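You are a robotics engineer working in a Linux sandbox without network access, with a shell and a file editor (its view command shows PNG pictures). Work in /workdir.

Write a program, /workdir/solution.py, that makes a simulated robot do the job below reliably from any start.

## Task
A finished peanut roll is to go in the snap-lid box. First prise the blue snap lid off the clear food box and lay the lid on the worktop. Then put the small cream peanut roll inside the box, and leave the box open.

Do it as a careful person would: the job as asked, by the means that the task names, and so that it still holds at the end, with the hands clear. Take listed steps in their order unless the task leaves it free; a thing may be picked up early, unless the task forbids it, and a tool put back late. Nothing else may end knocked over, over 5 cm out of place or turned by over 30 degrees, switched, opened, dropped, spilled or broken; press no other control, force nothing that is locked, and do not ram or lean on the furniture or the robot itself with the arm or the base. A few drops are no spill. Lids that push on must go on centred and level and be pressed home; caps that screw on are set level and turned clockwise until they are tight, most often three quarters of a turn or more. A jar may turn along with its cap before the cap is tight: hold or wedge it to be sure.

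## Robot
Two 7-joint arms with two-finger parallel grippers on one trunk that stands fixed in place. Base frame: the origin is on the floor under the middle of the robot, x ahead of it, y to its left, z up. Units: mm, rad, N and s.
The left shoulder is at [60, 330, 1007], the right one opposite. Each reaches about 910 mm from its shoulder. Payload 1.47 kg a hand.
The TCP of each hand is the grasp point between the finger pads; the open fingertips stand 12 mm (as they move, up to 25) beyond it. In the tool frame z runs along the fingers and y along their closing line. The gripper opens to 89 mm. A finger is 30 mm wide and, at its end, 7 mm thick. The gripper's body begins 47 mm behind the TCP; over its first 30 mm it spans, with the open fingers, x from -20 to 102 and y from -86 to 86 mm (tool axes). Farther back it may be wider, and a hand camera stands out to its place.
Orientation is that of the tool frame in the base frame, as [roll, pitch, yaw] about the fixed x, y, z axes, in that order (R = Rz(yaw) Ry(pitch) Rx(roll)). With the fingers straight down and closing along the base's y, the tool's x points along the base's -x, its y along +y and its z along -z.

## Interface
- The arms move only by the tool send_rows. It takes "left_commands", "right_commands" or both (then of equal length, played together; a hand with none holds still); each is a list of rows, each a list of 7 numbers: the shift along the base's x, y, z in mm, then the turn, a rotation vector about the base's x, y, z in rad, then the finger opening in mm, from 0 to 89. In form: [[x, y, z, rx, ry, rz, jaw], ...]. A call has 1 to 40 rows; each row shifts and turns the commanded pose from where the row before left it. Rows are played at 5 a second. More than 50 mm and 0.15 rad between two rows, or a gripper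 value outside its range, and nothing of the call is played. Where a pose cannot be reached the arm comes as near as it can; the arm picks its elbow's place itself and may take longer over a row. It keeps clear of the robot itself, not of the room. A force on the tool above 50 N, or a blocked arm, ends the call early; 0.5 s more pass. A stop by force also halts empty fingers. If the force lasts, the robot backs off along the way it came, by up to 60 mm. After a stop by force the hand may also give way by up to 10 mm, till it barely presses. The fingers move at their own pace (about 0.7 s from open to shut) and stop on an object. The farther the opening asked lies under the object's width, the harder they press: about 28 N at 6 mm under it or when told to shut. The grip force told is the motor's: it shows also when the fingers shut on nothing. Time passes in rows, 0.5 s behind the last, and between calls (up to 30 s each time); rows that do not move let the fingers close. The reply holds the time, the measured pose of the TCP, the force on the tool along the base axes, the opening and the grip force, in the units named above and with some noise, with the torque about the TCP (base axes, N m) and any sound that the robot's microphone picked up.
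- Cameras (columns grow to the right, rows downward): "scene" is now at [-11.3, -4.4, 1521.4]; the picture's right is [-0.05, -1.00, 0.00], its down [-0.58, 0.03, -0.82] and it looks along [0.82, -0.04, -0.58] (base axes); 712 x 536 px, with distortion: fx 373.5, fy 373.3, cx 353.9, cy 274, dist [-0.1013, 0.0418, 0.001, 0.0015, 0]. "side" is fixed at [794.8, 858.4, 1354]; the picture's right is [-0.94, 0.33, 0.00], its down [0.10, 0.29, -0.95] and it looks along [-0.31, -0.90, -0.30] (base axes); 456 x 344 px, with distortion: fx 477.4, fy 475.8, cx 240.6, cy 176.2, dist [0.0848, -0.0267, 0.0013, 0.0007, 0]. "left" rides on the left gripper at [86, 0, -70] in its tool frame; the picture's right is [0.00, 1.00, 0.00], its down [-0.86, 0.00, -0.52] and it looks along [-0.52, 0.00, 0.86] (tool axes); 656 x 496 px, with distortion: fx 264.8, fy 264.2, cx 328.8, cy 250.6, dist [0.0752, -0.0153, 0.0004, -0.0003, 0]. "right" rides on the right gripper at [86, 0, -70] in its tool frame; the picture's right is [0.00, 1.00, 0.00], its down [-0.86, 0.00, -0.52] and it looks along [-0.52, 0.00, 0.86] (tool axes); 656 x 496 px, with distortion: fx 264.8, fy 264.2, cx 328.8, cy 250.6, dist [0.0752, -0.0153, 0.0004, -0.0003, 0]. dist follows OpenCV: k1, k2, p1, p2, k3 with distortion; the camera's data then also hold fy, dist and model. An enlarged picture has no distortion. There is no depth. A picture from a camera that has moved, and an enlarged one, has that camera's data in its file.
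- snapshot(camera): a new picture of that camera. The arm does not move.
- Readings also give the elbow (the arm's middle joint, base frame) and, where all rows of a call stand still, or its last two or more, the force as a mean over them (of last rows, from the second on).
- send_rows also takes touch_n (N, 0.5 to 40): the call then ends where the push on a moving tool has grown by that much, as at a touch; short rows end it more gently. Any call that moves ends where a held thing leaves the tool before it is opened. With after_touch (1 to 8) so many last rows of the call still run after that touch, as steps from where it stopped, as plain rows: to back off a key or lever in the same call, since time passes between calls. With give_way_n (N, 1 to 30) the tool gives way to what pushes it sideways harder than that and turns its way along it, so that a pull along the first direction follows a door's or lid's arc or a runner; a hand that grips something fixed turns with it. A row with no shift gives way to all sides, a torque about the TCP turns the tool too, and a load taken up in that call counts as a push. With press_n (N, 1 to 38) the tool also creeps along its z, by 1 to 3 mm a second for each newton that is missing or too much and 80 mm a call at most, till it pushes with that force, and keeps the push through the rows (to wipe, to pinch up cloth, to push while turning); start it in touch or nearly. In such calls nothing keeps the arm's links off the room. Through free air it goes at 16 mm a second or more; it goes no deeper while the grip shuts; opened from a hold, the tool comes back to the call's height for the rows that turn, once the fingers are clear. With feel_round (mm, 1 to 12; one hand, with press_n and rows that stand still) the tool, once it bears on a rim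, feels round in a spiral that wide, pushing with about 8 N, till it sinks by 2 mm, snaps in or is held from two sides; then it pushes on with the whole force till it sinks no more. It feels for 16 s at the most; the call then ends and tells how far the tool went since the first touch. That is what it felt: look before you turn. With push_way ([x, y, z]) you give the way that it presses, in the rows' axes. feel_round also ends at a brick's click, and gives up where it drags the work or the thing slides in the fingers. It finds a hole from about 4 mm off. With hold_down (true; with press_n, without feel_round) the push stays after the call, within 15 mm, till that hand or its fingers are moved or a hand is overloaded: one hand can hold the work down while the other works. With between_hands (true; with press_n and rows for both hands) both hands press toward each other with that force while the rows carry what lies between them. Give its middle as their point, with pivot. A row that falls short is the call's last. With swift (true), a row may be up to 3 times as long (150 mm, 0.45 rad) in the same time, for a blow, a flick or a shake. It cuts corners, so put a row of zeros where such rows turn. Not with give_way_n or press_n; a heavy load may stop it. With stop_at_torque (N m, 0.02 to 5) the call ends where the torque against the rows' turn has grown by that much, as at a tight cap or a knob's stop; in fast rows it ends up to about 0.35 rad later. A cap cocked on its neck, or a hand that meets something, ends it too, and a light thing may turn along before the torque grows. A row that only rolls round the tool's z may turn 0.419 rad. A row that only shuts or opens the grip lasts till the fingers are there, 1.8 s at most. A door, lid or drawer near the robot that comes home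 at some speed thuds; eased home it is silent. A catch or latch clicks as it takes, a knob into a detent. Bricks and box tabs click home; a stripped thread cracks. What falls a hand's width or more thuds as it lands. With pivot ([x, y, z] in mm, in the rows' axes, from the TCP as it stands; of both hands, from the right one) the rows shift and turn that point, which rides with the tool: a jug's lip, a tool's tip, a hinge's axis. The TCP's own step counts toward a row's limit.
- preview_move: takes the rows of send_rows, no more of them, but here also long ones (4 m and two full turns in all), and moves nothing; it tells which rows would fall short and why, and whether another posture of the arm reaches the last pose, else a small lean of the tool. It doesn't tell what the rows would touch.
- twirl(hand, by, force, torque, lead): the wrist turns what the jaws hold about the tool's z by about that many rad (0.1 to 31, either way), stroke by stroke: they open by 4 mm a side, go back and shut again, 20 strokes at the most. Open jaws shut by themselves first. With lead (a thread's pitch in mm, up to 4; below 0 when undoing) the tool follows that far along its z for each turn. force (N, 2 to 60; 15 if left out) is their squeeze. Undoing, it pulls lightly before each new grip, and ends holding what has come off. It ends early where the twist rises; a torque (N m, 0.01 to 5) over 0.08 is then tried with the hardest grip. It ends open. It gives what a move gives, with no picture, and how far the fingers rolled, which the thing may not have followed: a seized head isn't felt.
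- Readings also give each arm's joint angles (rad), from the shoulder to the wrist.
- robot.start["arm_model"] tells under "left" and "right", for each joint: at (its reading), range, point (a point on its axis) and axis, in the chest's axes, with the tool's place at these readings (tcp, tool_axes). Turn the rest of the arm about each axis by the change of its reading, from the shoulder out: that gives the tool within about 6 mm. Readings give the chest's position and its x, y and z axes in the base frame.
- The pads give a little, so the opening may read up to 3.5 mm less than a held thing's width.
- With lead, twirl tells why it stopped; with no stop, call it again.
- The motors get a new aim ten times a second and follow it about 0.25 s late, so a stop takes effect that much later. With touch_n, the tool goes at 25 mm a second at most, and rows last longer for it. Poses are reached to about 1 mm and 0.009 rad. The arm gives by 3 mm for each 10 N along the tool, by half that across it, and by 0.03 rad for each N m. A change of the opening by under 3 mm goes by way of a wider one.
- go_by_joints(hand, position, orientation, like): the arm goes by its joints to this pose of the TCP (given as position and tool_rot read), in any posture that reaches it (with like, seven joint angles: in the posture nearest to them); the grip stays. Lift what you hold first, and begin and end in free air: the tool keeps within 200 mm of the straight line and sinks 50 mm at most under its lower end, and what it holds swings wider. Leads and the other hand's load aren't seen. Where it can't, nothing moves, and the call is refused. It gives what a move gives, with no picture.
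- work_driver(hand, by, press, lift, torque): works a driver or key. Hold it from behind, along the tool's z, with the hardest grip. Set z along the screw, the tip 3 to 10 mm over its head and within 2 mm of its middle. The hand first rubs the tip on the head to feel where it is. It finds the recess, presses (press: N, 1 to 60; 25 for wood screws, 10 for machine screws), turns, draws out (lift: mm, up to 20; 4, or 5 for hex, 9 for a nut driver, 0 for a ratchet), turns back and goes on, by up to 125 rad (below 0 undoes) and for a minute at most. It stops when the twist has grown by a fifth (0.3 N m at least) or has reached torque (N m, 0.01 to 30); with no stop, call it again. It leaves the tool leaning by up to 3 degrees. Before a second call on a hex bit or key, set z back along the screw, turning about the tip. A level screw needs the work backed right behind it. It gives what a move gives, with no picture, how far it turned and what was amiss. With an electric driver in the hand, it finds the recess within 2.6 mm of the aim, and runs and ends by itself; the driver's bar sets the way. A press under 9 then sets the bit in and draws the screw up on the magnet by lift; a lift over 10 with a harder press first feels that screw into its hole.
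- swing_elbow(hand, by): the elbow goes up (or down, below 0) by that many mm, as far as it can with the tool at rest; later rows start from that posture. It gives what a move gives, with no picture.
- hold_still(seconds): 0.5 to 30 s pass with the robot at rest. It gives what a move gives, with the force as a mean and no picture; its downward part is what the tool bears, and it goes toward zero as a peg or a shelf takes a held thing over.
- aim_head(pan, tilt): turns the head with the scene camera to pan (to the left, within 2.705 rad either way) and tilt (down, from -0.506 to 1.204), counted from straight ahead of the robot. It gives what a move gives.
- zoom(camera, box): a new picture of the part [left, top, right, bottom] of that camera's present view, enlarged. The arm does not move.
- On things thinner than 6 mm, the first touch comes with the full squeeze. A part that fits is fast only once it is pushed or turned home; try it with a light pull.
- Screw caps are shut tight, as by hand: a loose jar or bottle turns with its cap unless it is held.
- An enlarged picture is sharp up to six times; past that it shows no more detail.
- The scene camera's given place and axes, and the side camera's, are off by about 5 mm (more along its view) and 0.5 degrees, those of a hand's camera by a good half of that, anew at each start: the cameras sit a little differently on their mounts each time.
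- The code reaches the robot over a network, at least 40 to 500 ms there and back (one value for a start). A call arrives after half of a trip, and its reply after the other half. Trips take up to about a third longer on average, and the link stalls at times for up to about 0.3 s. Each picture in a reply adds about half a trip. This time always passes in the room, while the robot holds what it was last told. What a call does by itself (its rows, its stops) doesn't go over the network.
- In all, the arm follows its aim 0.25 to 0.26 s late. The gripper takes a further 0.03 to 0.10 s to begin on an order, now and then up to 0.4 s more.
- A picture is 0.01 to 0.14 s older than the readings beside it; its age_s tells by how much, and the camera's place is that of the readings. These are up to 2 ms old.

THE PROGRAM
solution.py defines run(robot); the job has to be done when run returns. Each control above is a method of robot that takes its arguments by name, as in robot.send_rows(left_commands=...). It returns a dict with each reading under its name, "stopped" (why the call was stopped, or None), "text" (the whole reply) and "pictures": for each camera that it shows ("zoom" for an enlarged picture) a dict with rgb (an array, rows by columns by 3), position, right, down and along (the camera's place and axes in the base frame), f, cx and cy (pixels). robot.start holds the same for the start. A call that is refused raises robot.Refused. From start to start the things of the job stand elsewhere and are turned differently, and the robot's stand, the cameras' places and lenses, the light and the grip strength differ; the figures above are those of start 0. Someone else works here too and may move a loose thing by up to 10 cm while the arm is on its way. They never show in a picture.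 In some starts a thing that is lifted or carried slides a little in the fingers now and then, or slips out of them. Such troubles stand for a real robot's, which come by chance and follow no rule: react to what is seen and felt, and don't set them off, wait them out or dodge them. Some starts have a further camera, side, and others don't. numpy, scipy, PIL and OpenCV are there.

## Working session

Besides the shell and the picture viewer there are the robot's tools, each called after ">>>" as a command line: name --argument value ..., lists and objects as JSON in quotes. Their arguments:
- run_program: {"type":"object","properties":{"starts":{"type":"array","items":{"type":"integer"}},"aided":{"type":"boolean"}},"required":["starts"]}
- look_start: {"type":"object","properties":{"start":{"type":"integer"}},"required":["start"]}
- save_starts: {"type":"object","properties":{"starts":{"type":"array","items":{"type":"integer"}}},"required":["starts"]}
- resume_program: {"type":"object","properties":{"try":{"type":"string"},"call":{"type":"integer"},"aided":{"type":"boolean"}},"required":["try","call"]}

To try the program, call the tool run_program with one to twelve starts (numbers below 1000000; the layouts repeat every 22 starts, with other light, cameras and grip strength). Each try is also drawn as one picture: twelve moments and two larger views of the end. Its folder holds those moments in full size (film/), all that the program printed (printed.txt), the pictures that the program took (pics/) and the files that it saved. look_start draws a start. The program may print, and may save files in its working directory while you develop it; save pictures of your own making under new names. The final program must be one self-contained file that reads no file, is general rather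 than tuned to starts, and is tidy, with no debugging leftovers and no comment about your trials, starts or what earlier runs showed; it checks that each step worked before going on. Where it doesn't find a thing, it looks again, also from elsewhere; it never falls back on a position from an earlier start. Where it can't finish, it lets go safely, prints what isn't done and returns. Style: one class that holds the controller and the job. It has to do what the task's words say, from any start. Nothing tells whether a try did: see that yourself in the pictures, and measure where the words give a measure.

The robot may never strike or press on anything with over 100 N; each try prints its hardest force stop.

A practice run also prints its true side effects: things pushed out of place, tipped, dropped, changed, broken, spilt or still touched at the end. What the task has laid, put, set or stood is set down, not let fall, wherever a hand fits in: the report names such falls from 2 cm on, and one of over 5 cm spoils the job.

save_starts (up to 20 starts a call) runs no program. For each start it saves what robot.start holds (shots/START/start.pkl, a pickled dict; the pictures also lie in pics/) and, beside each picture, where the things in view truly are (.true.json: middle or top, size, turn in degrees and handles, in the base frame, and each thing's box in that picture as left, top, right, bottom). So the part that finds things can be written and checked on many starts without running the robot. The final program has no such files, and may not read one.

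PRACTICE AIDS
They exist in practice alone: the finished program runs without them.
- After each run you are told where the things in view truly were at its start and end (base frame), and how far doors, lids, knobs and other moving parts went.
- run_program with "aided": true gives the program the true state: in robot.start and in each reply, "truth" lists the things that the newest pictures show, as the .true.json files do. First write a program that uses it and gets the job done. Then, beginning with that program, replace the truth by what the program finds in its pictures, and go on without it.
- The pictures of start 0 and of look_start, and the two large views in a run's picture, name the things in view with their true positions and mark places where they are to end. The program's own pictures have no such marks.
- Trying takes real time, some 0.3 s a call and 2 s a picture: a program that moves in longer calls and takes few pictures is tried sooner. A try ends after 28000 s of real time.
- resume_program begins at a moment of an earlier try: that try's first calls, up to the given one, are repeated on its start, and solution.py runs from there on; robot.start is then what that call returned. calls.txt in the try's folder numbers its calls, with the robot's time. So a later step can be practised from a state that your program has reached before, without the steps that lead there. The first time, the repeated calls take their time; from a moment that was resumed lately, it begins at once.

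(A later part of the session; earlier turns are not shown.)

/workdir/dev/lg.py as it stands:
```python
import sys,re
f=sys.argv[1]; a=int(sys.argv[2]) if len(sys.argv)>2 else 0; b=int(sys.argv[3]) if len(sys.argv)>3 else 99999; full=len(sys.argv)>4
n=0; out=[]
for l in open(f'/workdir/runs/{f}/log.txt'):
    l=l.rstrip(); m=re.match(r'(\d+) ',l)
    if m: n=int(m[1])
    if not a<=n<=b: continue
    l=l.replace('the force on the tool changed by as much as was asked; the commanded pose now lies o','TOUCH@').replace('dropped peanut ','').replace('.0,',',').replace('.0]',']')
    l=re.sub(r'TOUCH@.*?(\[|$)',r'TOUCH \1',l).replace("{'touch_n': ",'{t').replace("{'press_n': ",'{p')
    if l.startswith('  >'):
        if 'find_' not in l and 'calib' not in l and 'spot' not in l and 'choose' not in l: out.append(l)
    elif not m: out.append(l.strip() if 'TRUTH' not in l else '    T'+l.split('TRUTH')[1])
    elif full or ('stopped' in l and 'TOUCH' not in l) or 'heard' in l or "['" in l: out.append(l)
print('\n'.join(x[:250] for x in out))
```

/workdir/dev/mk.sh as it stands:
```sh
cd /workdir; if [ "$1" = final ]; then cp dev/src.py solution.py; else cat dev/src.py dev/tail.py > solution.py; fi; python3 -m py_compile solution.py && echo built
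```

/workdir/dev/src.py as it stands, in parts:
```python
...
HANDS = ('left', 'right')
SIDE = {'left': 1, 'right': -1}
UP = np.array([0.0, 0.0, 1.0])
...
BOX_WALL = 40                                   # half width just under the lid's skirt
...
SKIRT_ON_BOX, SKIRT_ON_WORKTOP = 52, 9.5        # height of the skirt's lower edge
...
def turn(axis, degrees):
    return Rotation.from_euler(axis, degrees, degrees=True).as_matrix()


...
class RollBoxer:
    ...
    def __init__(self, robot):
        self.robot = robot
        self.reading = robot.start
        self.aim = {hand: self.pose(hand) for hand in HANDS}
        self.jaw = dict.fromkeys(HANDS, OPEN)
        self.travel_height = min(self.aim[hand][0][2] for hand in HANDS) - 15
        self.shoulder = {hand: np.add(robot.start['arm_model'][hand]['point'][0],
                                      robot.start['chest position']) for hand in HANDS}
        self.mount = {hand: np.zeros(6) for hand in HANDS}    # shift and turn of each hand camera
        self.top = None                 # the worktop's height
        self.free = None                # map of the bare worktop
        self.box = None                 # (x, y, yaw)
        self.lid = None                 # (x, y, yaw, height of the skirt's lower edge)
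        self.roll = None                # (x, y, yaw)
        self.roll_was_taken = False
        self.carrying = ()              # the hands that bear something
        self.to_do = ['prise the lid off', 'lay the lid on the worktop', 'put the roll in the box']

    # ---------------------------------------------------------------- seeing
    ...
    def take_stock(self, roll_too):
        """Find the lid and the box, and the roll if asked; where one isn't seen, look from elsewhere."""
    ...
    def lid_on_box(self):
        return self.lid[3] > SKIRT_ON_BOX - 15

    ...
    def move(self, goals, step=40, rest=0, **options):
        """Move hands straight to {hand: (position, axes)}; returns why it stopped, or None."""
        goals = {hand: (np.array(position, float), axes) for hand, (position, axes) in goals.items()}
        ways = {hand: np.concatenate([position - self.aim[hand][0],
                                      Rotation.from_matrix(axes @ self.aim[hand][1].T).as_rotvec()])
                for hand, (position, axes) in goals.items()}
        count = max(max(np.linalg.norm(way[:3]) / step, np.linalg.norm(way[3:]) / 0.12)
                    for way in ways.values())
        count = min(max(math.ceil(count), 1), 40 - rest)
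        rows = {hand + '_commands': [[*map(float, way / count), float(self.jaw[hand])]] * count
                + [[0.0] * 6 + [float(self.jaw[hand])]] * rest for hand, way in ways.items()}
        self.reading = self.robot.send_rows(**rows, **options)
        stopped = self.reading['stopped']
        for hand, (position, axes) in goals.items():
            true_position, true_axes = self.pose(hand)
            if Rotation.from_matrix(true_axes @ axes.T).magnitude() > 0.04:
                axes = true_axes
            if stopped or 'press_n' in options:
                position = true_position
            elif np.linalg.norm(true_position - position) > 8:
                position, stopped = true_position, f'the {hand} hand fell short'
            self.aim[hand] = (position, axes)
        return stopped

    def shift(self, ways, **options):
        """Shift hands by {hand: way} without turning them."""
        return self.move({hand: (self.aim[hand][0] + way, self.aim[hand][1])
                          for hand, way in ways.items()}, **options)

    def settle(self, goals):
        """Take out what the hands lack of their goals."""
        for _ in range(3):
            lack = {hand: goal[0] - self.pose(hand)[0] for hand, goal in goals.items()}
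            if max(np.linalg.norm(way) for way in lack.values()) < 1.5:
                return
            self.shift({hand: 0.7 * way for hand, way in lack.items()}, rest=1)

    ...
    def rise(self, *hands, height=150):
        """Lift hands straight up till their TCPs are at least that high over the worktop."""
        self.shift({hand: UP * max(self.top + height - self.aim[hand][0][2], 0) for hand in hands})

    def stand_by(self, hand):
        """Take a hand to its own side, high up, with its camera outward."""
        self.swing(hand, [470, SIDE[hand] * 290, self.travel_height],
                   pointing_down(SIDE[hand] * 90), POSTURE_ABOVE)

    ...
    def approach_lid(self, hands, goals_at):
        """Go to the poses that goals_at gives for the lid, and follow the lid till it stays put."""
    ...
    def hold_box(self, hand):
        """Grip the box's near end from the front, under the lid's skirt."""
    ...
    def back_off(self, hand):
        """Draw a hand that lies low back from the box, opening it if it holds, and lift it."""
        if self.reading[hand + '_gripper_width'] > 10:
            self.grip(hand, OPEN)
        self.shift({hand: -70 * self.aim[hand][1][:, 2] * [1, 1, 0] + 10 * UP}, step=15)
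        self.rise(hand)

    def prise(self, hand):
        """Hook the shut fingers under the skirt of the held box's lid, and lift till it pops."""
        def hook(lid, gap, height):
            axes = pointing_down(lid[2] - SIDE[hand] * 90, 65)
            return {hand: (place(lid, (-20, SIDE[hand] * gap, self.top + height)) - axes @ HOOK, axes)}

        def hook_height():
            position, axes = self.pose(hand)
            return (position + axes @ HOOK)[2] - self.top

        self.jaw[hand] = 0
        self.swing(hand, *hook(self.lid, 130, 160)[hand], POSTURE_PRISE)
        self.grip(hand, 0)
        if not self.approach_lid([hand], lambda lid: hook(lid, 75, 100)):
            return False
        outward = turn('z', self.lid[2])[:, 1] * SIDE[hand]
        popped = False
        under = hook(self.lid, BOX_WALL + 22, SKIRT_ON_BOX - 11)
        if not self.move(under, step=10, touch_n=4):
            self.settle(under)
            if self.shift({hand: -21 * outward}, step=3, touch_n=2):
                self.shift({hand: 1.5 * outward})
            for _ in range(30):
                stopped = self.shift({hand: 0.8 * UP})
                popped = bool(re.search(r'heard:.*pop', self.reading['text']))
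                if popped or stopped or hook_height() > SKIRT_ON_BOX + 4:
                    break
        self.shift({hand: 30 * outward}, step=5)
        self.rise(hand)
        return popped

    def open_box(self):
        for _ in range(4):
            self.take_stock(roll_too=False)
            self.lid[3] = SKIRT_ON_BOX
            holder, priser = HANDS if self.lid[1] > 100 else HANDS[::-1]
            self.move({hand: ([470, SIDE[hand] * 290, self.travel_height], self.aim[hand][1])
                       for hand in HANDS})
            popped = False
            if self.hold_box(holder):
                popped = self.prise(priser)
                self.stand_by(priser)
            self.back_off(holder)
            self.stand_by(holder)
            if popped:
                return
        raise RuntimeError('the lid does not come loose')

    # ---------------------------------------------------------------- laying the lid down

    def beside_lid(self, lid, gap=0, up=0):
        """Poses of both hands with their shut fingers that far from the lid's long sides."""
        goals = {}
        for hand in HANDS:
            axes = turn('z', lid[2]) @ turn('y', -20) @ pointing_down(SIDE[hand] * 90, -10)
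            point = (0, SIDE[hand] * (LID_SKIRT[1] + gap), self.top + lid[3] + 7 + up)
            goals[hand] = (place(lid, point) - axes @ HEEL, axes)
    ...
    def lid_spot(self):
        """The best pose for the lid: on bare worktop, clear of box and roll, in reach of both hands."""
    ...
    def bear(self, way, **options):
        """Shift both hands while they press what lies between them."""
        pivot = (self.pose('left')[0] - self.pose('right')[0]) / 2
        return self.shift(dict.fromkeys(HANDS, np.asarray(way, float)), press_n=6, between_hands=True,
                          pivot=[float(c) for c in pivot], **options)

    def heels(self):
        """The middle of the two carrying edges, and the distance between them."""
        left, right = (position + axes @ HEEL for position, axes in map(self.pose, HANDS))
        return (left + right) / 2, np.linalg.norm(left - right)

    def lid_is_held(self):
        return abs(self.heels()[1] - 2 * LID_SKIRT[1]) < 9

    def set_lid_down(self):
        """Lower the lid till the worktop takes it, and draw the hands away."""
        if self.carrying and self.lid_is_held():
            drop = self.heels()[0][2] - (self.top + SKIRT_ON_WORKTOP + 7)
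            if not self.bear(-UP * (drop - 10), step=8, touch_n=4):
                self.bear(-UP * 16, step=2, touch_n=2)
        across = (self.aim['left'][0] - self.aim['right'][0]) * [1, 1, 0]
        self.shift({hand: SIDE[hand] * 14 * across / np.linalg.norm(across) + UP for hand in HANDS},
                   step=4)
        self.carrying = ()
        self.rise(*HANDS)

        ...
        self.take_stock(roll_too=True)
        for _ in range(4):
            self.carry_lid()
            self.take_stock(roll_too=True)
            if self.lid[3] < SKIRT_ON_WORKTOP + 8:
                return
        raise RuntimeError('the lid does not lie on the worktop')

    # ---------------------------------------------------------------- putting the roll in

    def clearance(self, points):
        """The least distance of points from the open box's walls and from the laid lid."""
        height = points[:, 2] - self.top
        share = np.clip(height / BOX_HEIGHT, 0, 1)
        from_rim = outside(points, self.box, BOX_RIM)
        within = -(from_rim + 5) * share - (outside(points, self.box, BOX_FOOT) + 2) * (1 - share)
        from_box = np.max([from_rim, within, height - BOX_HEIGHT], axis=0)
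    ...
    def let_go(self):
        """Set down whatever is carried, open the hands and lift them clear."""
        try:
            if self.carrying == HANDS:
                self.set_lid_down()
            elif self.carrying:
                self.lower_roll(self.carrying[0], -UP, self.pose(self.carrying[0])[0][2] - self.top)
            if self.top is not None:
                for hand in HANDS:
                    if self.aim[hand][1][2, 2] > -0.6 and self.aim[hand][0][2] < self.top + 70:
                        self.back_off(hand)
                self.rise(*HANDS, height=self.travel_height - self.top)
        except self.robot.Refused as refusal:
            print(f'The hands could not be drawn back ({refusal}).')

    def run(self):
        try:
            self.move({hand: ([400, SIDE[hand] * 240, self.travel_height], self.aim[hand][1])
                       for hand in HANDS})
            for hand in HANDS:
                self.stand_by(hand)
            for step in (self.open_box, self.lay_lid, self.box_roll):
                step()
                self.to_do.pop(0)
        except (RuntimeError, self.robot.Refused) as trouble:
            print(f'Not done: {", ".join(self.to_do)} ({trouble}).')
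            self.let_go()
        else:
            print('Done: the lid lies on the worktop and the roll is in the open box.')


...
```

```bash
cd /workdir; python3 dev/lg.py 023_start1 0 110 1 | cut -c1-220
```

```text
1 send 1.4 l [399.6, 239.9, 1136.5] F[-0.7, 0.7, 0.2] w88.6/0.1 r [400.3, -239.6, 1135.5] F[-0.3, 0, -0.8] w89.0/0.0
    T 1 food box [600, -51, 900] 0.0 0
    T 1 roll [625, 198, 875] 150.0 6
    T 1 lid [600, -51, 929] 0.0 0
2 go_b 7.3 l [470.3, 290, 1136.1] F[-0.5, -0.7, -0.3] w88.6/0.1
3 go_b 13.1 r [470.6, -290, 1135.8] F[0.1, 0.4, 0] w89.0/0.1
4 send 15.0 l [500.1, 298.8, 1135.8] F[0, -0.4, 0.6] w88.6/0.0 r [500.3, -300.6, 1135.3] F[0.2, 0, 0.5] w89.0/0.0
7 send 18.1 l [561.6, 230.8, 1136.8] F[-0.4, -0.5, 0.3] w88.6/0.1 r [560.4, -227.9, 1135.3] F[0.5, -0.4, -0.6] w89.0/0.0
10 send 21.6 l [521, 120, 1135.8] F[0.1, 0.2, 0.6] w88.6/0.1 r [519.8, -120.1, 1134.4] F[0.2, 0.2, 0.2] w89.0/0.0
< calibrate None
top 871.1925700475831 {'left': [1.4521, 0.0586, -2.0395, -0.0043, -0.0014, 0.0026], 'right': [0.5893, 2.1159, 3.0288, -0.001, -0.0048, -0.0043]}
fit blue [599.7, -51.3, 0, 53] 0.81
< find_lid [599.7, -51.3, 0, 53]
edge 462
13 send 31.7 l [468.8, 289.3, 1136.1] F[-1.7, -0.2, -0.5] w88.6/0.0 r [468.4, -290.9, 1136.1] F[-0.6, -0.6, -0.8] w89.0/0.1
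  > hold_box
14 go_b 35.8 r [426.2, -50.8, 1024.3] F[-0.7, -0.1, -0.4] w89.0/0.0
15 send 37.2 r [461.3, -51.6, 973.2] F[-0.4, 0.2, -0.7] w89.0/0.1
fit blue [599.4, -51.8, 0, 52] 0.83
< find_lid [599.4, -51.8, 0, 52]
17 send 42.1 r [472.1, -52.5, 894.8] F[1.1, 0.8, 0] w89.0/0.0 {t4}
18 send 43.3 r [472.1, -52.6, 894.6] F[0.12, -0.15, 0.08] w89.0/0.0
fit blue [600, -52.8, -0.5, 52] 0.74
< find_lid [600, -52.8, -0.5, 52]
20 send 45.3 r [493.5, -52.6, 894.4] F[-0.4, 0.8, 0.3] w89.0/0.0
21 send 46.6 r [492, -51.8, 893.8] F[0.2, 0.2, 0.2] w89.0/0.1
22 send 49.3 r [536, -52.4, 894] F[-0.2, 0.3, -0.2] w89.0/0.0 {t4}
23 send 51.1 r [535.6, -52.1, 894.2] F[0.05, 0.09, 0.04] w77.7/27.7
    T 23 food box [601, -52, 900] 0.0 0
    T 23 lid [601, -52, 929] 0.0 0
< hold_box True
  > prise
24 go_b 55.8 l [581.3, 105.2, 1027.3] F[-0.4, 1, 0.2] w88.6/0.0
25 send 58.1 l [581.3, 105.3, 1027.9] F[-0.24, -0.04, -0.17] w0.0/22.3
26 send 59.8 l [580.2, 50.1, 967.4] F[0.6, 0.2, 0.4] w0.0/22.9
fit blue [599.8, -51.4, -0.5, 52] 0.77
< find_lid [599.8, -51.4, -0.5, 52]
28 send 63.7 l [580.3, 39.4, 909.9] F[-0.6, 0, -0.1] w0.0/22.6 {t4}
29 send 66.0 l [580.5, 17.9, 908.4] F[-0.7, -1, 0.4] w0.0/23.4 {t2}
30 send 67.1 l [580.8, 18.2, 909.4] F[-0.9, 0.1, -0.6] w0.0/22.4
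31 send 68.1 l [580.7, 18.1, 910.6] F[0, -1.2, -0.6] w0.0/22.6
32 send 69.2 l [580.7, 18.1, 911.7] F[1, 1, 0.2] w0.0/22.5
33 send 70.2 l [580.7, 18.2, 912.4] F[-0.1, 1, 0.1] w0.0/22.6
34 send 71.3 l [580.7, 18.2, 912.4] F[0.1, 0.6, -0.1] w0.0/22.8
35 send 72.4 l [580.5, 18.1, 913.9] F[-0.8, -0.5, 0] w0.0/22.5
36 send 73.5 l [580.4, 18.3, 914.6] F[1.5, 1.2, -0.1] w0.0/22.3
37 send 74.5 l [580.4, 18.2, 914.7] F[0.3, -0.3, -0.1] w0.0/21.9
38 send 75.6 l [580.4, 18.2, 915.1] F[0.5, 0.4, -0.7] w0.0/22.0
    T 38 food box [601, -52, 901] 0.0 0
    T 38 lid [601, -52, 930] 0.0 0
39 send 76.8 l [582, 16.6, 917.8] F[-0.7, 0.4, 0.3] w0.0/22.6   ['heard: pop']
    T 39 food box [601, -52, 900] 0.0 0
    T 39 lid [601, -52, 932] 0.0 2
40 send 78.9 l [580.7, 47.2, 916.9] F[0.2, 0.7, -0.1] w0.0/22.6
    T 40 lid [600, -52, 931] 0.0 0
41 send 80.4 l [581.3, 46.4, 1020.6] F[0.5, -0.1, -0.2] w0.0/22.9
< prise True
42 go_b 85.6 l [470.3, 290.4, 1136.1] F[0, -0.3, 0.1] w0.0/23.1
    T 42 lid [601, -52, 931] 0.0 0
43 send 87.5 r [535.7, -52.2, 894.2] F[-0.12, 0.03, -0.07] w88.9/0.1
44 send 89.3 r [473.2, -50.9, 905.3] F[0, 0.2, -0.1] w88.9/0.0
45 send 90.8 r [471.3, -50.6, 1021] F[0.6, 0.7, 0.4] w88.9/0.1
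46 go_b 94.8 r [470.2, -290.3, 1135.9] F[-0.7, -0.8, 0.4] w88.9/0.1
47 send 96.6 l [500.8, 301, 1136.2] F[0.5, -0.2, -0.2] w88.7/0.0 r [499.8, -300.2, 1136] F[-0.6, -0.2, -0.4] w88.9/0.1
50 send 99.7 l [561.6, 230, 1135.4] F[0.5, 0.2, 0.7] w88.7/0.1 r [559.6, -229.8, 1135.9] F[0, 0.4, -0.5] w88.9/0.0
53 send 103.2 l [519.9, 120.9, 1137.6] F[0.1, -0.2, 0.3] w88.7/0.0 r [519.2, -119.4, 1135.7] F[-0.2, -0.7, -0.3] w88.9/0.2
fit blue [600.6, -52.2, 0, 54] 0.8
< find_lid [600.6, -52.2, 0, 54]
edge 462
< pale_spots [[622, 198, 875.7], [543, -61, 875.7], [605, 5, 875.7], [574, 39, 875.7], [593, -81, 875.7], [658, -80, 875.7]]
56 send 109.9 r [469, -330.8, 1135.2] F[0.1, 0.2, 0.9] w88.9/0.1
57 send 112.0 l [590.4, 163.2, 1136.5] F[0.5, -1, -0.1] w88.7/0.2
  > measure_roll
< measure_roll [624.9, 196.5, -28]
< find_roll [624.9, 196.5, -28]
  > carry_lid
60 send 116.4 l [594.3, 56.2, 1083] F[-0.6, -0.3, 0.3] w0.0/22.9 r [591.4, -160.2, 1082.9] F[1, 0.6, 0.5] w0.0/22.8
61 send 118.8 l [594.1, 38.5, 994.1] F[-0.3, -0.1, 0] w0.0/23.1 r [593.6, -141.9, 991.2] F[-0.6, -0.3, -0.5] w0.0/22.7
fit blue [600.1, -51.9, 0, 54] 0.63
< find_lid [600.1, -51.9, 0, 54]
< lid_spot [590.1, -271.9, 0, 9.5]
64 send 123.9 l [592.6, 29.8, 952.1] F[-0.8, 0.3, 0.1] w0.0/22.6 r [592.4, -133.5, 951.2] F[-0.3, -0.3, 0.4] w0.0/22.4 {t3}
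65 send 126.6 l [592.8, 15.1, 951.5] F[0.6, 0.5, -0.8] w0.0/22.1 r [593.2, -120.7, 952.6] F[-0.8, 0.2, 0.7] w0.0/22.7 {t2} stopped in row 9 (left hand): TOUCH ['heard: snap']
    T 65 lid [601, -53, 931] 1.0 0
66 send 128.5 l [594, 14.5, 951.6] F[0.2, 4.77, 0.98] w0.0/22.1 r [594.1, -120.3, 952.6] F[0.11, -4.8, 0.5] w0.0/22.8 {p6}
    T 66 food box [602, -52, 900] 0.0 0
    T 66 lid [602, -53, 931] 1.0 0
67 send 129.8 l [593.5, 14.6, 970.4] F[0.6, 5.6, -0.2] w0.0/21.7 r [594.2, -120.3, 972.3] F[0.2, -6.4, -0.9] w0.0/21.9 {p6}
    T 67 food box [602, -53, 920] 1.0 0
    T 67 lid [602, -53, 950] 1.0 0
68 send 132.7 l [594.1, -95.2, 970.8] F[-0.1, 6.1, -0.1] w0.0/21.9 r [593.7, -229.8, 973.2] F[-0.1, -5.5, -0.9] w0.0/22.4 {p6}
    T 68 food box [602, -163, 920] 0.0 1
    T 68 lid [602, -162, 950] 0.0 1
69 send 135.5 l [582.9, -204.9, 971.3] F[-0.3, 3, -1.3] w0.0/21.7 r [583.2, -340, 973.1] F[0.5, -3.5, -0.3] w0.0/21.4 {p6}
    T 69 food box [591, -272, 920] 0.0 1
    T 69 lid [591, -272, 951] 1.0 1
70 send 137.6 l [584.7, -205.7, 950.8] F[0.6, 1.6, -0.5] w0.0/22.2 r [584.1, -341.3, 952.1] F[-0.2, -0.3, -0.1] w0.0/22.7 {p6, 'touch_n': 4} stopped in row 4 (left hand): TOUCH 
    T 70 food box [592, -273, 901] 0.0 1
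    T 70 lid [592, -273, 931] 0.0 1
71 send 139.2 l [585.4, -191.2, 952.1] F[0.9, 0.2, -0.4] w0.0/22.5 r [584.1, -355.1, 954.1] F[-0.1, -0.4, 0.3] w0.0/23.5
    T 71 food box [593, -273, 900] 0.0 0
    T 71 lid [593, -273, 931] 0.0 0
72 send 140.7 l [583.3, -191.4, 1020.2] F[-0.6, -0.5, -0.3] w0.0/22.9 r [583.3, -355.2, 1022.6] F[-0.7, 0.2, 0.7] w0.0/22.4
< carry_lid None
73 send 144.5 l [500.6, 300.6, 1135.3] F[-0.8, -0.2, 0.2] w88.7/0.0 r [499.3, -298.2, 1136.1] F[-1, -0.3, -0.1] w88.6/0.1
76 send 147.5 l [559.4, 231.1, 1136.2] F[-0.8, -0.3, -0.1] w88.7/0.1 r [560.2, -228, 1135.4] F[0.5, 0.1, 0.7] w88.6/0.0
79 send 151.0 l [519.8, 120, 1136] F[-0.9, 0.4, -0.3] w88.7/0.0 r [519.5, -119.2, 1136.2] F[-0.5, 0.6, -0.8] w88.6/0.1
fit blue [592.6, -273.3, 0.5, 53] 0.9
< find_lid [592.6, -273.3, 0.5, 53]
edge 462
< pale_spots [[622, 198, 875.7], [550, -66, 875.7], [504, -10, 875.7], [531, 333, 875.7], [649, -17, 875.7], [819, -425, 875.7]]
82 send 158.6 r [468.1, -331.1, 1135.5] F[-0.7, 0.9, -0.6] w88.6/0.1
83 send 160.7 l [592.2, 163.4, 1136.6] F[-0.6, 0.3, 0.1] w88.7/0.0
  > measure_roll
< measure_roll [624.9, 196.3, -29]
< find_roll [624.9, 196.3, -29]
  > carry_lid
86 send 165.7 l [585.7, -167.1, 1082.3] F[-0.5, -0.3, -0.2] w0.0/22.2 r [585.6, -379.4, 1079.5] F[-0.1, -0.5, 0.2] w0.0/22.6
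87 send 168.1 l [585, -184.3, 991.8] F[0.2, 0.3, 0.1] w0.0/22.8 r [585.1, -362.5, 989.8] F[0.8, 0.8, 1.2] w0.0/23.2
fit blue [591.5, -274.5, 0, 53] 0.69
< find_lid [591.5, -274.5, 0, 53]
< lid_spot [591.5, -44.5, 0, 9.5]
90 send 173.0 l [584.3, -193.6, 951.8] F[0.1, -0.5, 0] w0.0/22.1 r [584, -356.1, 949.8] F[-0.4, 0.2, 0.5] w0.0/22.2 {t3}
91 send 175.7 l [585, -206.5, 951.1] F[1.5, 0, 0.3] w0.0/22.6 r [583.2, -341.9, 950.9] F[-0.5, -0.8, 0.8] w0.0/22.3 {t2} stopped in row 9 (left hand): TOUCH 
    T 91 food box [593, -274, 900] 0.0 0
    T 91 lid [593, -274, 931] 0.0 0
92 send 177.5 l [586.8, -207.4, 951.1] F[-0.15, 5.02, 0.9] w0.0/21.8 r [583.6, -341.9, 951.1] F[0.01, -4.85, 0.19] w0.0/22.3 {p6}
    T 92 food box [594, -274, 900] -1.0 0
    T 92 lid [594, -275, 931] -1.0 0
93 send 178.8 l [586.7, -207, 971.4] F[0, 5, -0.9] w0.0/22.0 r [582.8, -341.5, 972.7] F[-0.4, -5.9, 0] w0.0/22.3 {p6}
    T 93 food box [594, -274, 921] -1.0 1
    T 93 lid [594, -274, 951] -1.0 1
94 send 181.7 l [586.3, -97, 972.2] F[0.8, 5.8, -0.8] w0.0/22.3 r [583.7, -231.7, 972.5] F[-0.7, -6, -0.3] w0.0/21.7 {p6}
    T 94 food box [594, -164, 922] -1.0 0
    T 94 lid [594, -165, 952] -1.0 0
95 send 184.5 l [585.2, 22.7, 972.7] F[-0.1, 3.5, -0.5] w0.0/21.4 r [584.1, -112, 972.7] F[-0.8, -3.3, -0.7] w0.0/22.1 {p6}
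    T 95 food box [593, -44, 922] 0.0 0
    T 95 lid [593, -45, 952] 0.0 0
96 send 186.6 l [586.3, 22.9, 951.1] F[0.3, 2.4, -0.5] w0.0/22.6 r [584.4, -112, 950.7] F[-0.5, -0.8, 0.5] w0.0/22.4 {p6, 'touch_n': 4} stopped in row 4 (left hand): TOUCH 
    T 96 food box [594, -44, 900] 0.0 0
    T 96 lid [594, -45, 931] 0.0 0
97 send 188.4 l [586.5, 36.9, 951.9] F[0, -0.1, 0.2] w0.0/22.5 r [584.8, -125.4, 951.8] F[0.5, -0.1, -0.1] w0.0/23.0
    T 97 lid [594, -44, 931] 0.0 0
98 send 189.7 l [586.2, 37.5, 1021.4] F[-0.1, 0.7, -0.7] w0.0/22.4 r [583.8, -126.3, 1021.2] F[0.5, -0.4, 0.6] w0.0/22.8
< carry_lid None
99 send 192.3 l [501.2, 300.5, 1134.7] F[-0.5, 0.4, 0.3] w88.5/0.0 r [501.2, -301.8, 1136.4] F[-0.3, -0.2, -0.2] w88.9/0.0
102 send 195.4 l [559.3, 230, 1134.3] F[0.7, 1.3, 0.1] w88.5/0.1 r [561.3, -231.3, 1134.9] F[-1.7, 0.2, -0.2] w88.9/0.1
105 send 198.8 l [519.2, 120.3, 1136.2] F[-0.2, -0.3, 0.1] w88.5/0.1 r [520.1, -120.3, 1136.7] F[0.5, 0.6, -0.1] w88.9/0.1
fit blue [593.6, -45, 0, 54] 0.8
< find_lid [593.6, -45, 0, 54]
edge 462
< pale_spots [[622, 198, 875.7], [655, -71, 875.7], [535, -51, 875.7], [605, 6, 875.7], [574, 39, 875.7], [503, -5, 875.7]]
108 send 205.6 r [469.5, -329.2, 1135.6] F[0, -0.7, 0.2] w88.9/0.1
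109 send 207.7 l [592.3, 164.7, 1135.1] F[0.8, -0.3, 0.1] w88.5/0.1
  > measure_roll
< measure_roll [624.6, 196.8, -28]
< find_roll [624.6, 196.8, -28]
  > carry_lid
```

View /workdir/runs/023_start1/film.png

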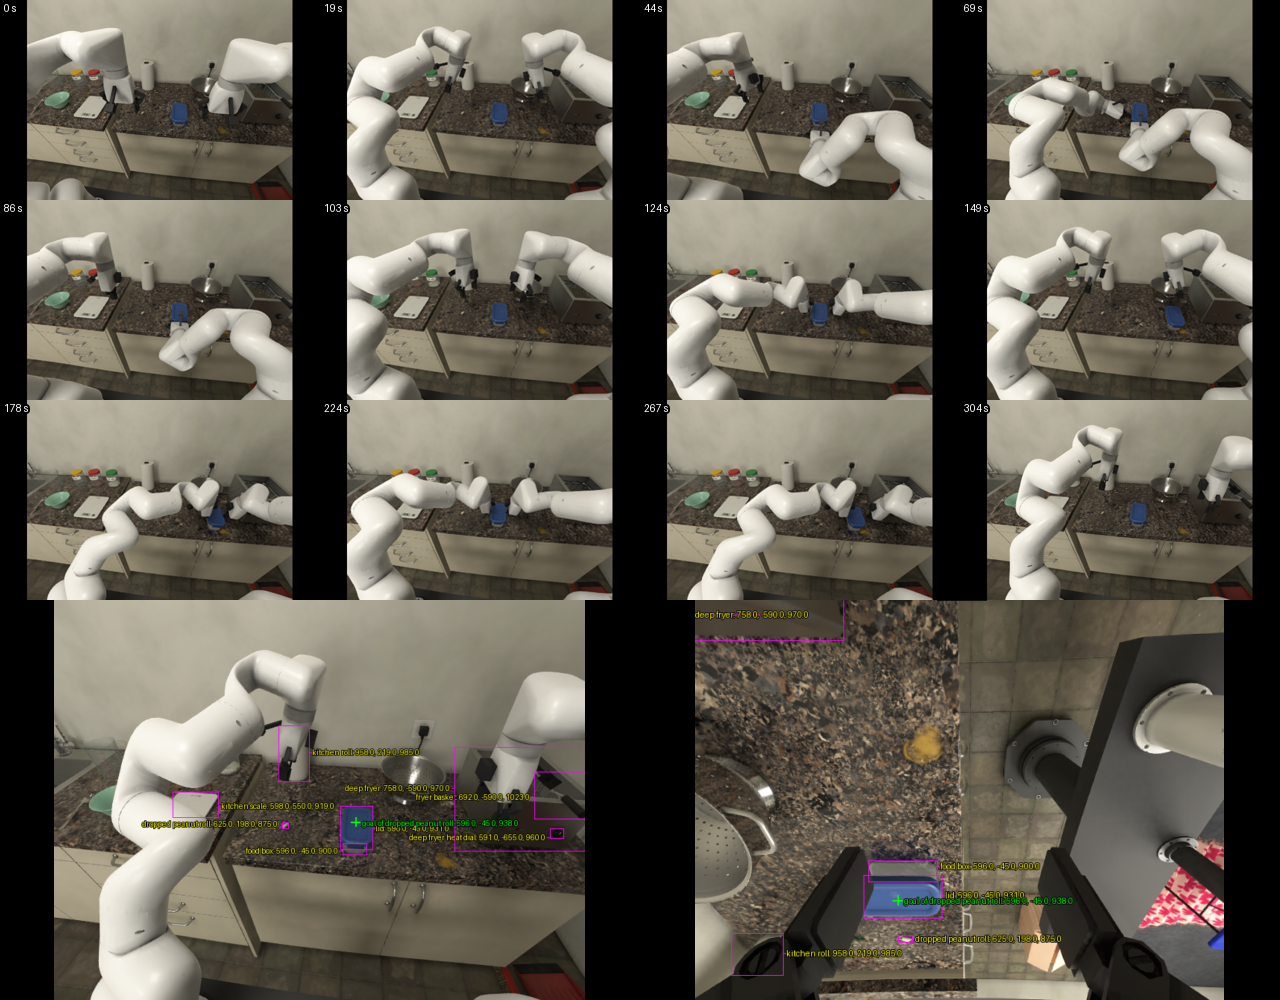

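```bash
cd /workdir; grep -l "snap" runs/*/log.txt; grep -ho "heard: [a-z ,]*" runs/*/log.txt | sort | uniq -c; for d in runs/023_* runs/022_*; do echo $d; python3 dev/lg.py $(basename $d) 0 200 1 | grep -A7 "< lid_spot" | grep -v "lid_spot" | head -7 | cut -c1-200 | grep -v '^ *T' | head -3; done
```

```text
runs/023_start1/log.txt
     26 heard: pop
      1 heard: snap
runs/023_start0
64 send 127.2 l [590.9, -99.4, 949.8] F[-0.6, -0.2, 0.3] w0.1/22.4 r [594.6, -261.1, 950.5] F[-0.5, -0.5, 0] w0.0/22.4 {t3}
65 send 128.4 l [592.1, -98.4, 951.2] F[0, -0.7, 0.4] w0.1/22.6 r [594.4, -262.2, 950.7] F[-0.5, -0.1, -0.5] w0.0/22.8
66 send 131.4 l [593.6, -112.4, 951.2] F[-0.2, -0.2, 0.1] w0.1/21.7 r [594.4, -247.9, 951.5] F[-0.6, -0.6, -0.3] w0.0/21.8 {t2} stopped in row 11 (left hand): TOUCH 
runs/023_start1
64 send 123.9 l [592.6, 29.8, 952.1] F[-0.8, 0.3, 0.1] w0.0/22.6 r [592.4, -133.5, 951.2] F[-0.3, -0.3, 0.4] w0.0/22.4 {t3}
65 send 126.6 l [592.8, 15.1, 951.5] F[0.6, 0.5, -0.8] w0.0/22.1 r [593.2, -120.7, 952.6] F[-0.8, 0.2, 0.7] w0.0/22.7 {t2} stopped in row 9 (left hand): TOUCH ['heard: snap']
66 send 128.5 l [594, 14.5, 951.6] F[0.2, 4.77, 0.98] w0.0/22.1 r [594.1, -120.3, 952.6] F[0.11, -4.8, 0.5] w0.0/22.8 {p6}
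runs/023_start12
63 send 129.4 l [641.2, -53.5, 948.6] F[-0.8, 0.3, 0.5] w0.1/22.7 r [641.4, -217.3, 951.9] F[0.1, 0.6, 0.4] w0.0/23.1 {t3}
64 send 130.7 l [642.2, -52.9, 951.4] F[-0.6, 0, 0] w0.1/23.3 r [642.6, -217.4, 950.9] F[-0.5, 0.3, 0.6] w0.0/22.2
65 send 133.5 l [643.5, -67, 950.7] F[0.4, -0.3, 0.3] w0.1/22.1 r [643.1, -202.4, 951.4] F[0.1, -0.3, 0.2] w0.0/21.9 {t2} stopped in row 9 (left hand): TOUCH 
runs/023_start14
65 send 124.4 l [593.1, 1.6, 950.7] F[0.1, -0.2, 0] w0.0/13.6 r [591.4, -161.9, 951.8] F[-0.5, 0.2, 0.2] w0.1/16.3 {t3}
66 send 125.6 l [591.6, 1.7, 951.9] F[0, 0.6, -0.5] w0.0/13.1 r [591.5, -162.2, 951.9] F[0, 0.1, 0] w0.1/16.4
67 send 128.3 l [591.7, -12.1, 951.6] F[0.2, -0.5, 0.5] w0.0/16.0 r [591.1, -147.7, 951.7] F[0.1, -0.6, -0.1] w0.1/16.1 {t2} stopped in row 9 (left hand): TOUCH 
runs/023_start2
64 send 104.8 l [643.1, 129.8, 950.8] F[0.6, 0.1, -0.9] w0.1/22.1 r [641.6, -35.2, 950.5] F[0.6, 0.2, 0.4] w0.1/23.2 {t3}
65 send 107.3 l [643.3, 115.2, 951] F[0.2, 1.1, 0.5] w0.1/22.1 r [641.2, -20.3, 951.6] F[-0.3, -0.9, 0.8] w0.1/21.5 {t2} stopped in row 9 (left hand): TOUCH 
66 send 108.9 l [643.5, 114.7, 950.3] F[-0.06, 4.28, 0] w0.1/22.1 r [641.9, -20.3, 951.7] F[-0.08, -4.33, 0.24] w0.1/21.8 {p6}
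runs/023_start3
65 send 109.3 l [594.3, -29.5, 949.9] F[0.1, -0.9, 0] w0.1/22.8 r [589.9, -193.7, 950] F[-0.4, -0.4, -0.4] w0.1/23.0 {t3}
66 send 111.9 l [594.6, -43.2, 949.7] F[-0.1, 0.7, 0.2] w0.1/21.8 r [590.8, -178.7, 949.9] F[0.4, -0.2, 0.1] w0.1/22.8 {t2} stopped in row 10 (right hand): TOUCH 
67 send 113.5 l [595.6, -43.5, 949.6] F[0.07, 5.06, 0.53] w0.1/22.0 r [591.1, -178.4, 949.9] F[-0.39, -4.98, 0.48] w0.1/21.7 {p6}
runs/023_start4
68 send 105.6 l [592, -3, 950.8] F[0, -0.3, -0.2] w0.0/22.7 r [591.4, -167, 950.7] F[-0.5, 0.3, -0.2] w0.1/22.6 {t3}
69 send 107.9 l [592.6, -17, 950.8] F[0, 1.1, 0] w0.0/21.8 r [591.2, -152.3, 950.5] F[0.6, -1.2, 0.1] w0.1/22.0 {t2} stopped in row 9 (left hand): TOUCH 
70 send 109.5 l [593.8, -17.3, 950.9] F[0.08, 5.09, 0.67] w0.0/21.8 r [592.6, -152.3, 950.4] F[-0.42, -4.83, 0.62] w0.1/22.3 {p6}
runs/023_start5
63 send 117.6 l [592.6, -92.9, 950.2] F[0.3, 0.2, -0.4] w0.1/18.3 r [592.9, -255.7, 951.4] F[-0.2, 0.4, -0.3] w0.0/19.1 {t3}
64 send 119.5 l [591.8, -91.7, 951] F[0.7, 0, -0.7] w0.1/18.4 r [592.4, -255.7, 951.3] F[0.6, 0.1, 0.3] w0.0/19.5
65 send 122.1 l [592.4, -105.6, 951.3] F[-1.1, -0.1, 0.7] w0.1/17.5 r [592.1, -240.8, 951.4] F[-0.6, -0.8, 1.5] w0.0/17.6 {t2} stopped in row 9 (left hand): TOUCH 
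runs/023_start6
65 send 120.5 l [592, -97.9, 950.3] F[0.1, -0.8, -0.9] w0.1/22.7 r [588.5, -259.7, 952.4] F[-0.1, 0.2, -0.2] w0.0/23.0 {t3}
66 send 121.6 l [591.9, -98.1, 950.5] F[-0.1, -0.2, -0.2] w0.1/23.0 r [591.1, -261.3, 950.9] F[-0.5, 0, -0.6] w0.0/22.9
67 send 124.1 l [591.1, -112.8, 950.3] F[0.1, 0.4, 1] w0.1/23.1 r [591.1, -248.5, 950.9] F[-1, -0.6, 0.6] w0.0/22.3 {t2} stopped in row 9 (left hand): TOUCH 
runs/023_start7
63 send 105.3 l [588.8, 82.9, 950.4] F[-0.7, -0.8, 0.1] w0.0/18.8 r [587.8, -79.6, 950] F[0.5, 0.2, -0.2] w0.2/21.6 {t3}
64 send 106.3 l [588.6, 84.2, 951.7] F[-0.5, 0.1, 0.3] w0.0/18.6 r [587.8, -81, 951.9] F[-0.3, 0, 0.6] w0.2/22.1
65 send 108.8 l [588.6, 68.9, 951.9] F[-0.2, 1, 0] w0.0/21.9 r [587.3, -66.4, 952] F[0.6, -0.1, -0.4] w0.2/21.7 {t2} stopped in row 10 (left hand): TOUCH 
runs/023_start8
64 send 110.3 l [586.1, 31.1, 950.8] F[0.1, 0.7, 0.7] w0.0/22.6 r [583.6, -132.8, 950.1] F[0.5, 0.5, -0.1] w0.0/22.6 {t3}
65 send 112.9 l [586, 16.9, 951] F[0.1, 1.2, -0.6] w0.0/22.8 r [584.3, -118.7, 951] F[0.4, -1.4, 0] w0.0/22.4 {t2} stopped in row 10 (left hand): TOUCH 
66 send 114.6 l [586.5, 16.4, 951.2] F[0.1, 5.05, 0.97] w0.0/22.2 r [585, -118.6, 951.2] F[-0.5, -4.81, 0.31] w0.0/21.5 {p6}
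runs/023_start9
63 send 128.2 l [592.4, -53.5, 952.7] F[-0.5, 0.1, -0.6] w0.1/21.0 r [593.3, -216.1, 952.5] F[-0.1, 0, -0.8] w0.0/23.1 {t3}
64 send 129.4 l [593.8, -52, 951.8] F[0.5, -0.5, 0.4] w0.1/21.4 r [591.6, -217.1, 950.7] F[0, 0, -0.3] w0.0/22.8
65 send 130.7 l [593.7, -52.1, 951.9] F[-0.2, 0.2, 1.1] w0.1/21.2 r [591.5, -215.6, 952] F[0.3, 0.1, 0.3] w0.0/23.2
runs/022_start10
runs/022_start11
65 send 123.3 l [593.4, 29.2, 950.6] F[-0.1, -0.1, -0.4] w0.0/22.3 r [592.7, -135, 950.4] F[0.1, -0.6, 1] w0.0/22.4 {t3}
66 send 126.1 l [593.6, 15.4, 950.7] F[-0.3, 0.9, 0.1] w0.0/22.0 r [592.7, -120.2, 951.5] F[0.2, 0, -0.2] w0.0/22.4 {t2} stopped in row 9 (left hand): TOUCH 
67 send 127.9 l [594.7, 15.2, 951.1] F[-0.07, 4.9, 0.33] w0.0/22.0 r [594.1, -119.6, 951.4] F[-0.36, -5.01, 1.19] w0.0/21.9 {p6}
runs/022_start13
64 send 116.6 l [593.8, -113.3, 949.9] F[0.2, 0.6, -0.3] w0.0/19.4 r [593.3, -276.5, 949.9] F[0.9, -0.3, 0.5] w0.0/16.8 {t3}
65 send 119.4 l [595.2, -127.2, 950.2] F[1, -0.1, 0] w0.0/19.0 r [593.3, -262.9, 949.9] F[0.5, -0.5, -0.1] w0.0/17.0 {t2} stopped in row 10 (left hand): TOUCH 
66 send 121.2 l [597.1, -127.4, 950.2] F[-0.52, 4.81, 1.02] w0.0/16.8 r [593.3, -262.4, 950] F[0.35, -4.77, 0.22] w0.0/17.2 {p6}
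runs/022_start15
66 send 118.9 l [591.7, -62.9, 950] F[0.2, -0.1, 0.6] w0.2/23.2 r [590.2, -226.1, 949.9] F[0.2, 0.6, 0.1] w0.1/22.9 {t3}
67 send 120.0 l [591.7, -62.7, 950.9] F[-0.4, -0.9, -0.5] w0.2/23.2 r [590.3, -226.5, 950.4] F[0.5, 0, 0.1] w0.1/22.3
68 send 123.0 l [591.9, -74.7, 951.3] F[-0.4, -0.4, -1.1] w0.2/22.3 r [591, -210.2, 951.5] F[0.4, -0.2, 1] w0.1/22.6 {t2} stopped in row 11 (left hand): TOUCH 
runs/022_start16
119 send 162.4 l [547, 29.2, 950.2] F[-0.1, 0.3, -0.2] w0.0/22.9 r [549, -132.6, 951] F[-0.2, 0.9, -0.4] w0.0/22.1 {t3}
120 send 163.4 l [547.2, 30.5, 951.6] F[-0.2, 0, -0.3] w0.0/23.1 r [550.4, -133.9, 952.7] F[-0.2, 0, 0.3] w0.0/22.4
121 send 164.3 l [547.3, 31.5, 951.5] F[0, 0, -0.1] w0.0/22.5 r [549.3, -131.9, 951.3] F[0.6, 0, -0.4] w0.0/22.3
runs/022_start17
67 send 103.1 l [522.7, 32.7, 951.9] F[-0.6, 0.2, 0] w0.2/18.6 r [519.6, -129.9, 950.2] F[0, 0.9, 0.3] w0.0/22.1 {t3}
68 send 105.7 l [522, 19, 950.3] F[0.3, 1.2, 0.3] w0.2/20.7 r [519.2, -116.6, 950.5] F[0.2, -1, 0.4] w0.0/21.4 {t2} stopped in row 10 (left hand): TOUCH 
69 send 107.2 l [522.2, 18.6, 950.3] F[0.09, 5.34, 0.96] w0.2/20.9 r [519.7, -116.3, 950.5] F[-0.46, -5.34, 0.68] w0.0/20.7 {p6}
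runs/022_start19
67 send 109.0 l [639.3, -102.1, 951.8] F[0.7, 0.6, -0.6] w0.2/20.6 r [643, -267.3, 951.3] F[-0.2, 0, -0.7] w0.0/18.6 {t3}
68 send 110.2 l [639.7, -103.5, 952.2] F[0.5, -0.3, -0.2] w0.2/20.6 r [643.1, -267.5, 951.8] F[0.4, -0.9, -0.9] w0.0/19.5
69 send 112.9 l [639.7, -117.8, 951.6] F[0.3, 1.2, 0.9] w0.2/22.3 r [642.6, -253.3, 951.6] F[-0.3, -0.6, -0.3] w0.0/22.0 {t2} stopped in row 11 (left hand): TOUCH 
runs/022_start7
```

```bash
cd /workdir; cp dev/src.py dev/src_b.py; python3 - <<'E'
s=open('dev/src.py').read()
def rep(a,b):
    global s
    assert s.count(a)==1,(s.count(a),a)
    s=s.replace(a,b)
rep("""        self.roll_was_taken = False
""","""        self.latched = True             # whether the lid is snapped onto the box
        self.roll_was_taken = False
""")
rep("""        self.to_do = ['prise the lid off', 'lay the lid on the worktop', 'put the roll in the box']
""","""        self.to_do = ['take the lid off and lay it on the worktop', 'put the roll in the box']
""")
rep("""        stopped = self.reading['stopped']
        for hand, (position, axes) in goals.items():
            true_position""","""        for sound in re.findall('pop|snap', ' '.join(re.findall('heard:.*', self.reading['text']))):
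            self.latched = sound == 'snap'
        stopped = self.reading['stopped']
        for hand, (position, axes) in goals.items():
            true_position""")
a=s.index("        if not self.approach_lid([hand], lambda lid: hook(lid, 75, 100)):")
b=s.index("    # ---------------------------------------------------------------- laying the lid down")
s=s[:a]+'''        if not self.approach_lid([hand], lambda lid: hook(lid, 75, 100)):
            return
        outward = turn('z', self.lid[2])[:, 1] * SIDE[hand]
        under = hook(self.lid, BOX_WALL + 22, SKIRT_ON_BOX - 11)
        if not self.move(under, step=10, touch_n=4):
            self.settle(under)
            if self.shift({hand: -21 * outward}, step=3, touch_n=2):
                self.shift({hand: 1.5 * outward})
            for _ in range(30):
                if self.shift({hand: 0.8 * UP}) or not self.latched or hook_height() > SKIRT_ON_BOX + 4:
                    break
        self.shift({hand: 30 * outward}, step=5)
        self.rise(hand)

    def loosen_lid(self):
        """Hold the box with one hand and prise the lid with the other."""
        self.lid[3] = SKIRT_ON_BOX
        holder, priser = HANDS if self.lid[1] > 100 else HANDS[::-1]
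        self.move({hand: ([470, SIDE[hand] * 290, self.travel_height], self.aim[hand][1])
                   for hand in HANDS})
        if self.hold_box(holder):
            self.prise(priser)
            self.stand_by(priser)
        self.back_off(holder)
        self.stand_by(holder)

'''+s[b:]
a=s.index("    def set_lid_down(self):")
b=s.index("    # ---------------------------------------------------------------- putting the roll in")
s=s[:a]+'''    def bear_along(self, *legs):
        """Carry the lid along these ways in turn; returns whether it got there between the hands."""
        return all(not self.bear(leg, step=12) and self.lid_is_held() for leg in legs)

    def lower_lid(self):
        """Lower the lid, if it is held, till something takes its weight."""
        drop = self.heels()[0][2] - (self.top + SKIRT_ON_WORKTOP + 7)
        if self.lid_is_held() and not self.bear(-UP * (drop - 10), step=8, touch_n=4):
            self.bear(-UP * 16, step=2, touch_n=2)

    def release_lid(self):
        """Draw the hands away from the lid's sides, and lift them."""
        across = (self.aim['left'][0] - self.aim['right'][0]) * [1, 1, 0]
        self.shift({hand: SIDE[hand] * 14 * across / np.linalg.norm(across) + UP for hand in HANDS},
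                   step=4)
        self.carrying = ()
        self.rise(*HANDS)

    def carry_lid(self):
        """Take the loose lid between both hands and set it down on the worktop.

        The fingers rise as they close on it, as the least push from above snaps it on again.
        """
        self.jaw = dict.fromkeys(HANDS, 0)
        on_box = self.lid_on_box()
        self.move(self.beside_lid(self.lid, 40, 130))
        if not self.approach_lid(HANDS, lambda lid: self.beside_lid(lid, 22, 40)):
            return self.rise(*HANDS)
        if on_box:
            self.box = self.lid[:3].copy()
        way = np.append(self.lid_spot()[:2] - self.lid[:2], 0)
        if self.move(self.beside_lid(self.lid, 14, -3.5), step=8, touch_n=3):
            return self.rise(*HANDS)
        self.settle(self.beside_lid(self.lid, 14, -3.5))
        across = turn('z', self.lid[2])[:, 1]
        self.shift({hand: -SIDE[hand] * 20 * across + 4 * UP for hand in HANDS}, step=2, touch_n=2)
        taken_at = self.heels()[0][2]
        self.bear(2 * UP, step=0.4)
        if self.lid_is_held() and not self.latched:
            self.carrying = HANDS
            lift = UP * (SKIRT_ON_BOX + 22 - self.lid[3])
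            aside = across * np.sign(way @ across) * 110 * on_box
            arrived = self.bear_along(lift) and not self.latched and self.bear_along(aside, way - aside)
            self.lower_lid()
            if arrived and on_box and abs(self.heels()[0][2] - taken_at) < 6:    # the box came along
                self.latched = True
                self.bear_along(lift, -way)
                self.lower_lid()
        return self.release_lid()

    def take_lid_off(self):
        for _ in range(10):
            self.take_stock(roll_too=not self.latched)
            if self.lid[3] < SKIRT_ON_WORKTOP + 8:
                return
            if self.latched:
                self.loosen_lid()
            else:
                self.carry_lid()
        raise RuntimeError('the lid does not come loose' if self.latched else 'the lid cannot be carried')

'''+s[b:]
rep("""            if self.carrying == HANDS:
                self.set_lid_down()
""","""            if self.carrying == HANDS:
                self.lower_lid()
                self.release_lid()
""")
rep("(self.open_box, self.lay_lid, self.box_roll)","(self.take_lid_off, self.box_roll)")
open('dev/src.py','w').write(s)
E
sh dev/mk.sh
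cat > dev/dist.py <<'E'
import sys,glob,re,ast
# list unexplained moves of things: truth changes while no relevant phase is on
for f in sorted(g for p in sys.argv[1:] for g in glob.glob(f'/workdir/runs/{p}/log.txt')):
    last={}; phase='start'; out=[]; counts={}
    for l in open(f):
        m=re.match(r'  > (\w+)',l)
        if m and m[1] in('hold_box','prise','carry_lid','pick_roll','pinch','put_in_box','set_roll_aside','let_go'):
            phase=m[1]; counts[phase]=counts.get(phase,0)+1
        m=re.match(r' +TRUTH (\d+) (.*?) (\[.*\]) (\S+) (\S+)',l)
        if m:
            n,name,c=m[1],m[2],ast.literal_eval(m[3])
            if name in last:
                d=sum((a-b)**2 for a,b in zip(c,last[name]))**.5
                ok={'lid':('carry_lid',),'food box':(),'dropped peanut roll':('pinch','put_in_box','set_roll_aside')}[name]
                if d>8 and phase not in ok: out.append(f'{n}:{name} moved {d:.0f} in {phase}')
            last[name]=c
        if 'heard' in l and 'pop' not in l: out.append(l.split()[0]+':'+l[l.index('heard'):].strip())
        if 'REFUSED' in l: out.append('REFUSED')
        if re.search(r'leaves|left the|slip|slid',l): out.append(l.strip()[:6]+l[-120:].strip())
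    print(f.split('/')[-2],{k:v for k,v in counts.items() if v!=1 or k in('set_roll_aside','let_go')},out)
E
python3 dev/dist.py '023_*' '022_*'
```

```text
built
022_start10 {'carry_lid': 3} []
022_start11 {} []
022_start13 {} []
022_start15 {} []
022_start16 {'hold_box': 2, 'carry_lid': 3} []
022_start17 {'pick_roll': 2, 'pinch': 2} []
022_start19 {'pick_roll': 2, 'pinch': 2, 'put_in_box': 2, 'set_roll_aside': 1} []
022_start7 {'hold_box': 4, 'let_go': 1} []
023_start0 {} []
023_start1 {'carry_lid': 4, 'let_go': 1} ["65:heard: snap']", '67:food box moved 20 in carry_lid', '68:food box moved 110 in carry_lid', '69:food box moved 110 in carry_lid', '70:food box moved 19 in carry_lid', '93:food box moved 21 in carry_lid', '94:food box moved 110 in carry_lid', '95:food box moved 120 in carry_lid', '96:food box moved 22 in carry_lid', '120:food box moved 20 in carry_lid', '121:food box moved 110 in carry_lid', '122:food box moved 120 in carry_lid', '123:food box moved 20 in carry_lid', '146:food box moved 20 in carry_lid', '147:food box moved 110 in carry_lid', '148:food box moved 121 in carry_lid', '149:food box moved 21 in carry_lid']
023_start12 {} []
023_start14 {} []
023_start2 {} []
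023_start3 {} []
023_start4 {} []
023_start5 {} []
023_start6 {} []
023_start7 {} []
023_start8 {} []
023_start9 {} []
```

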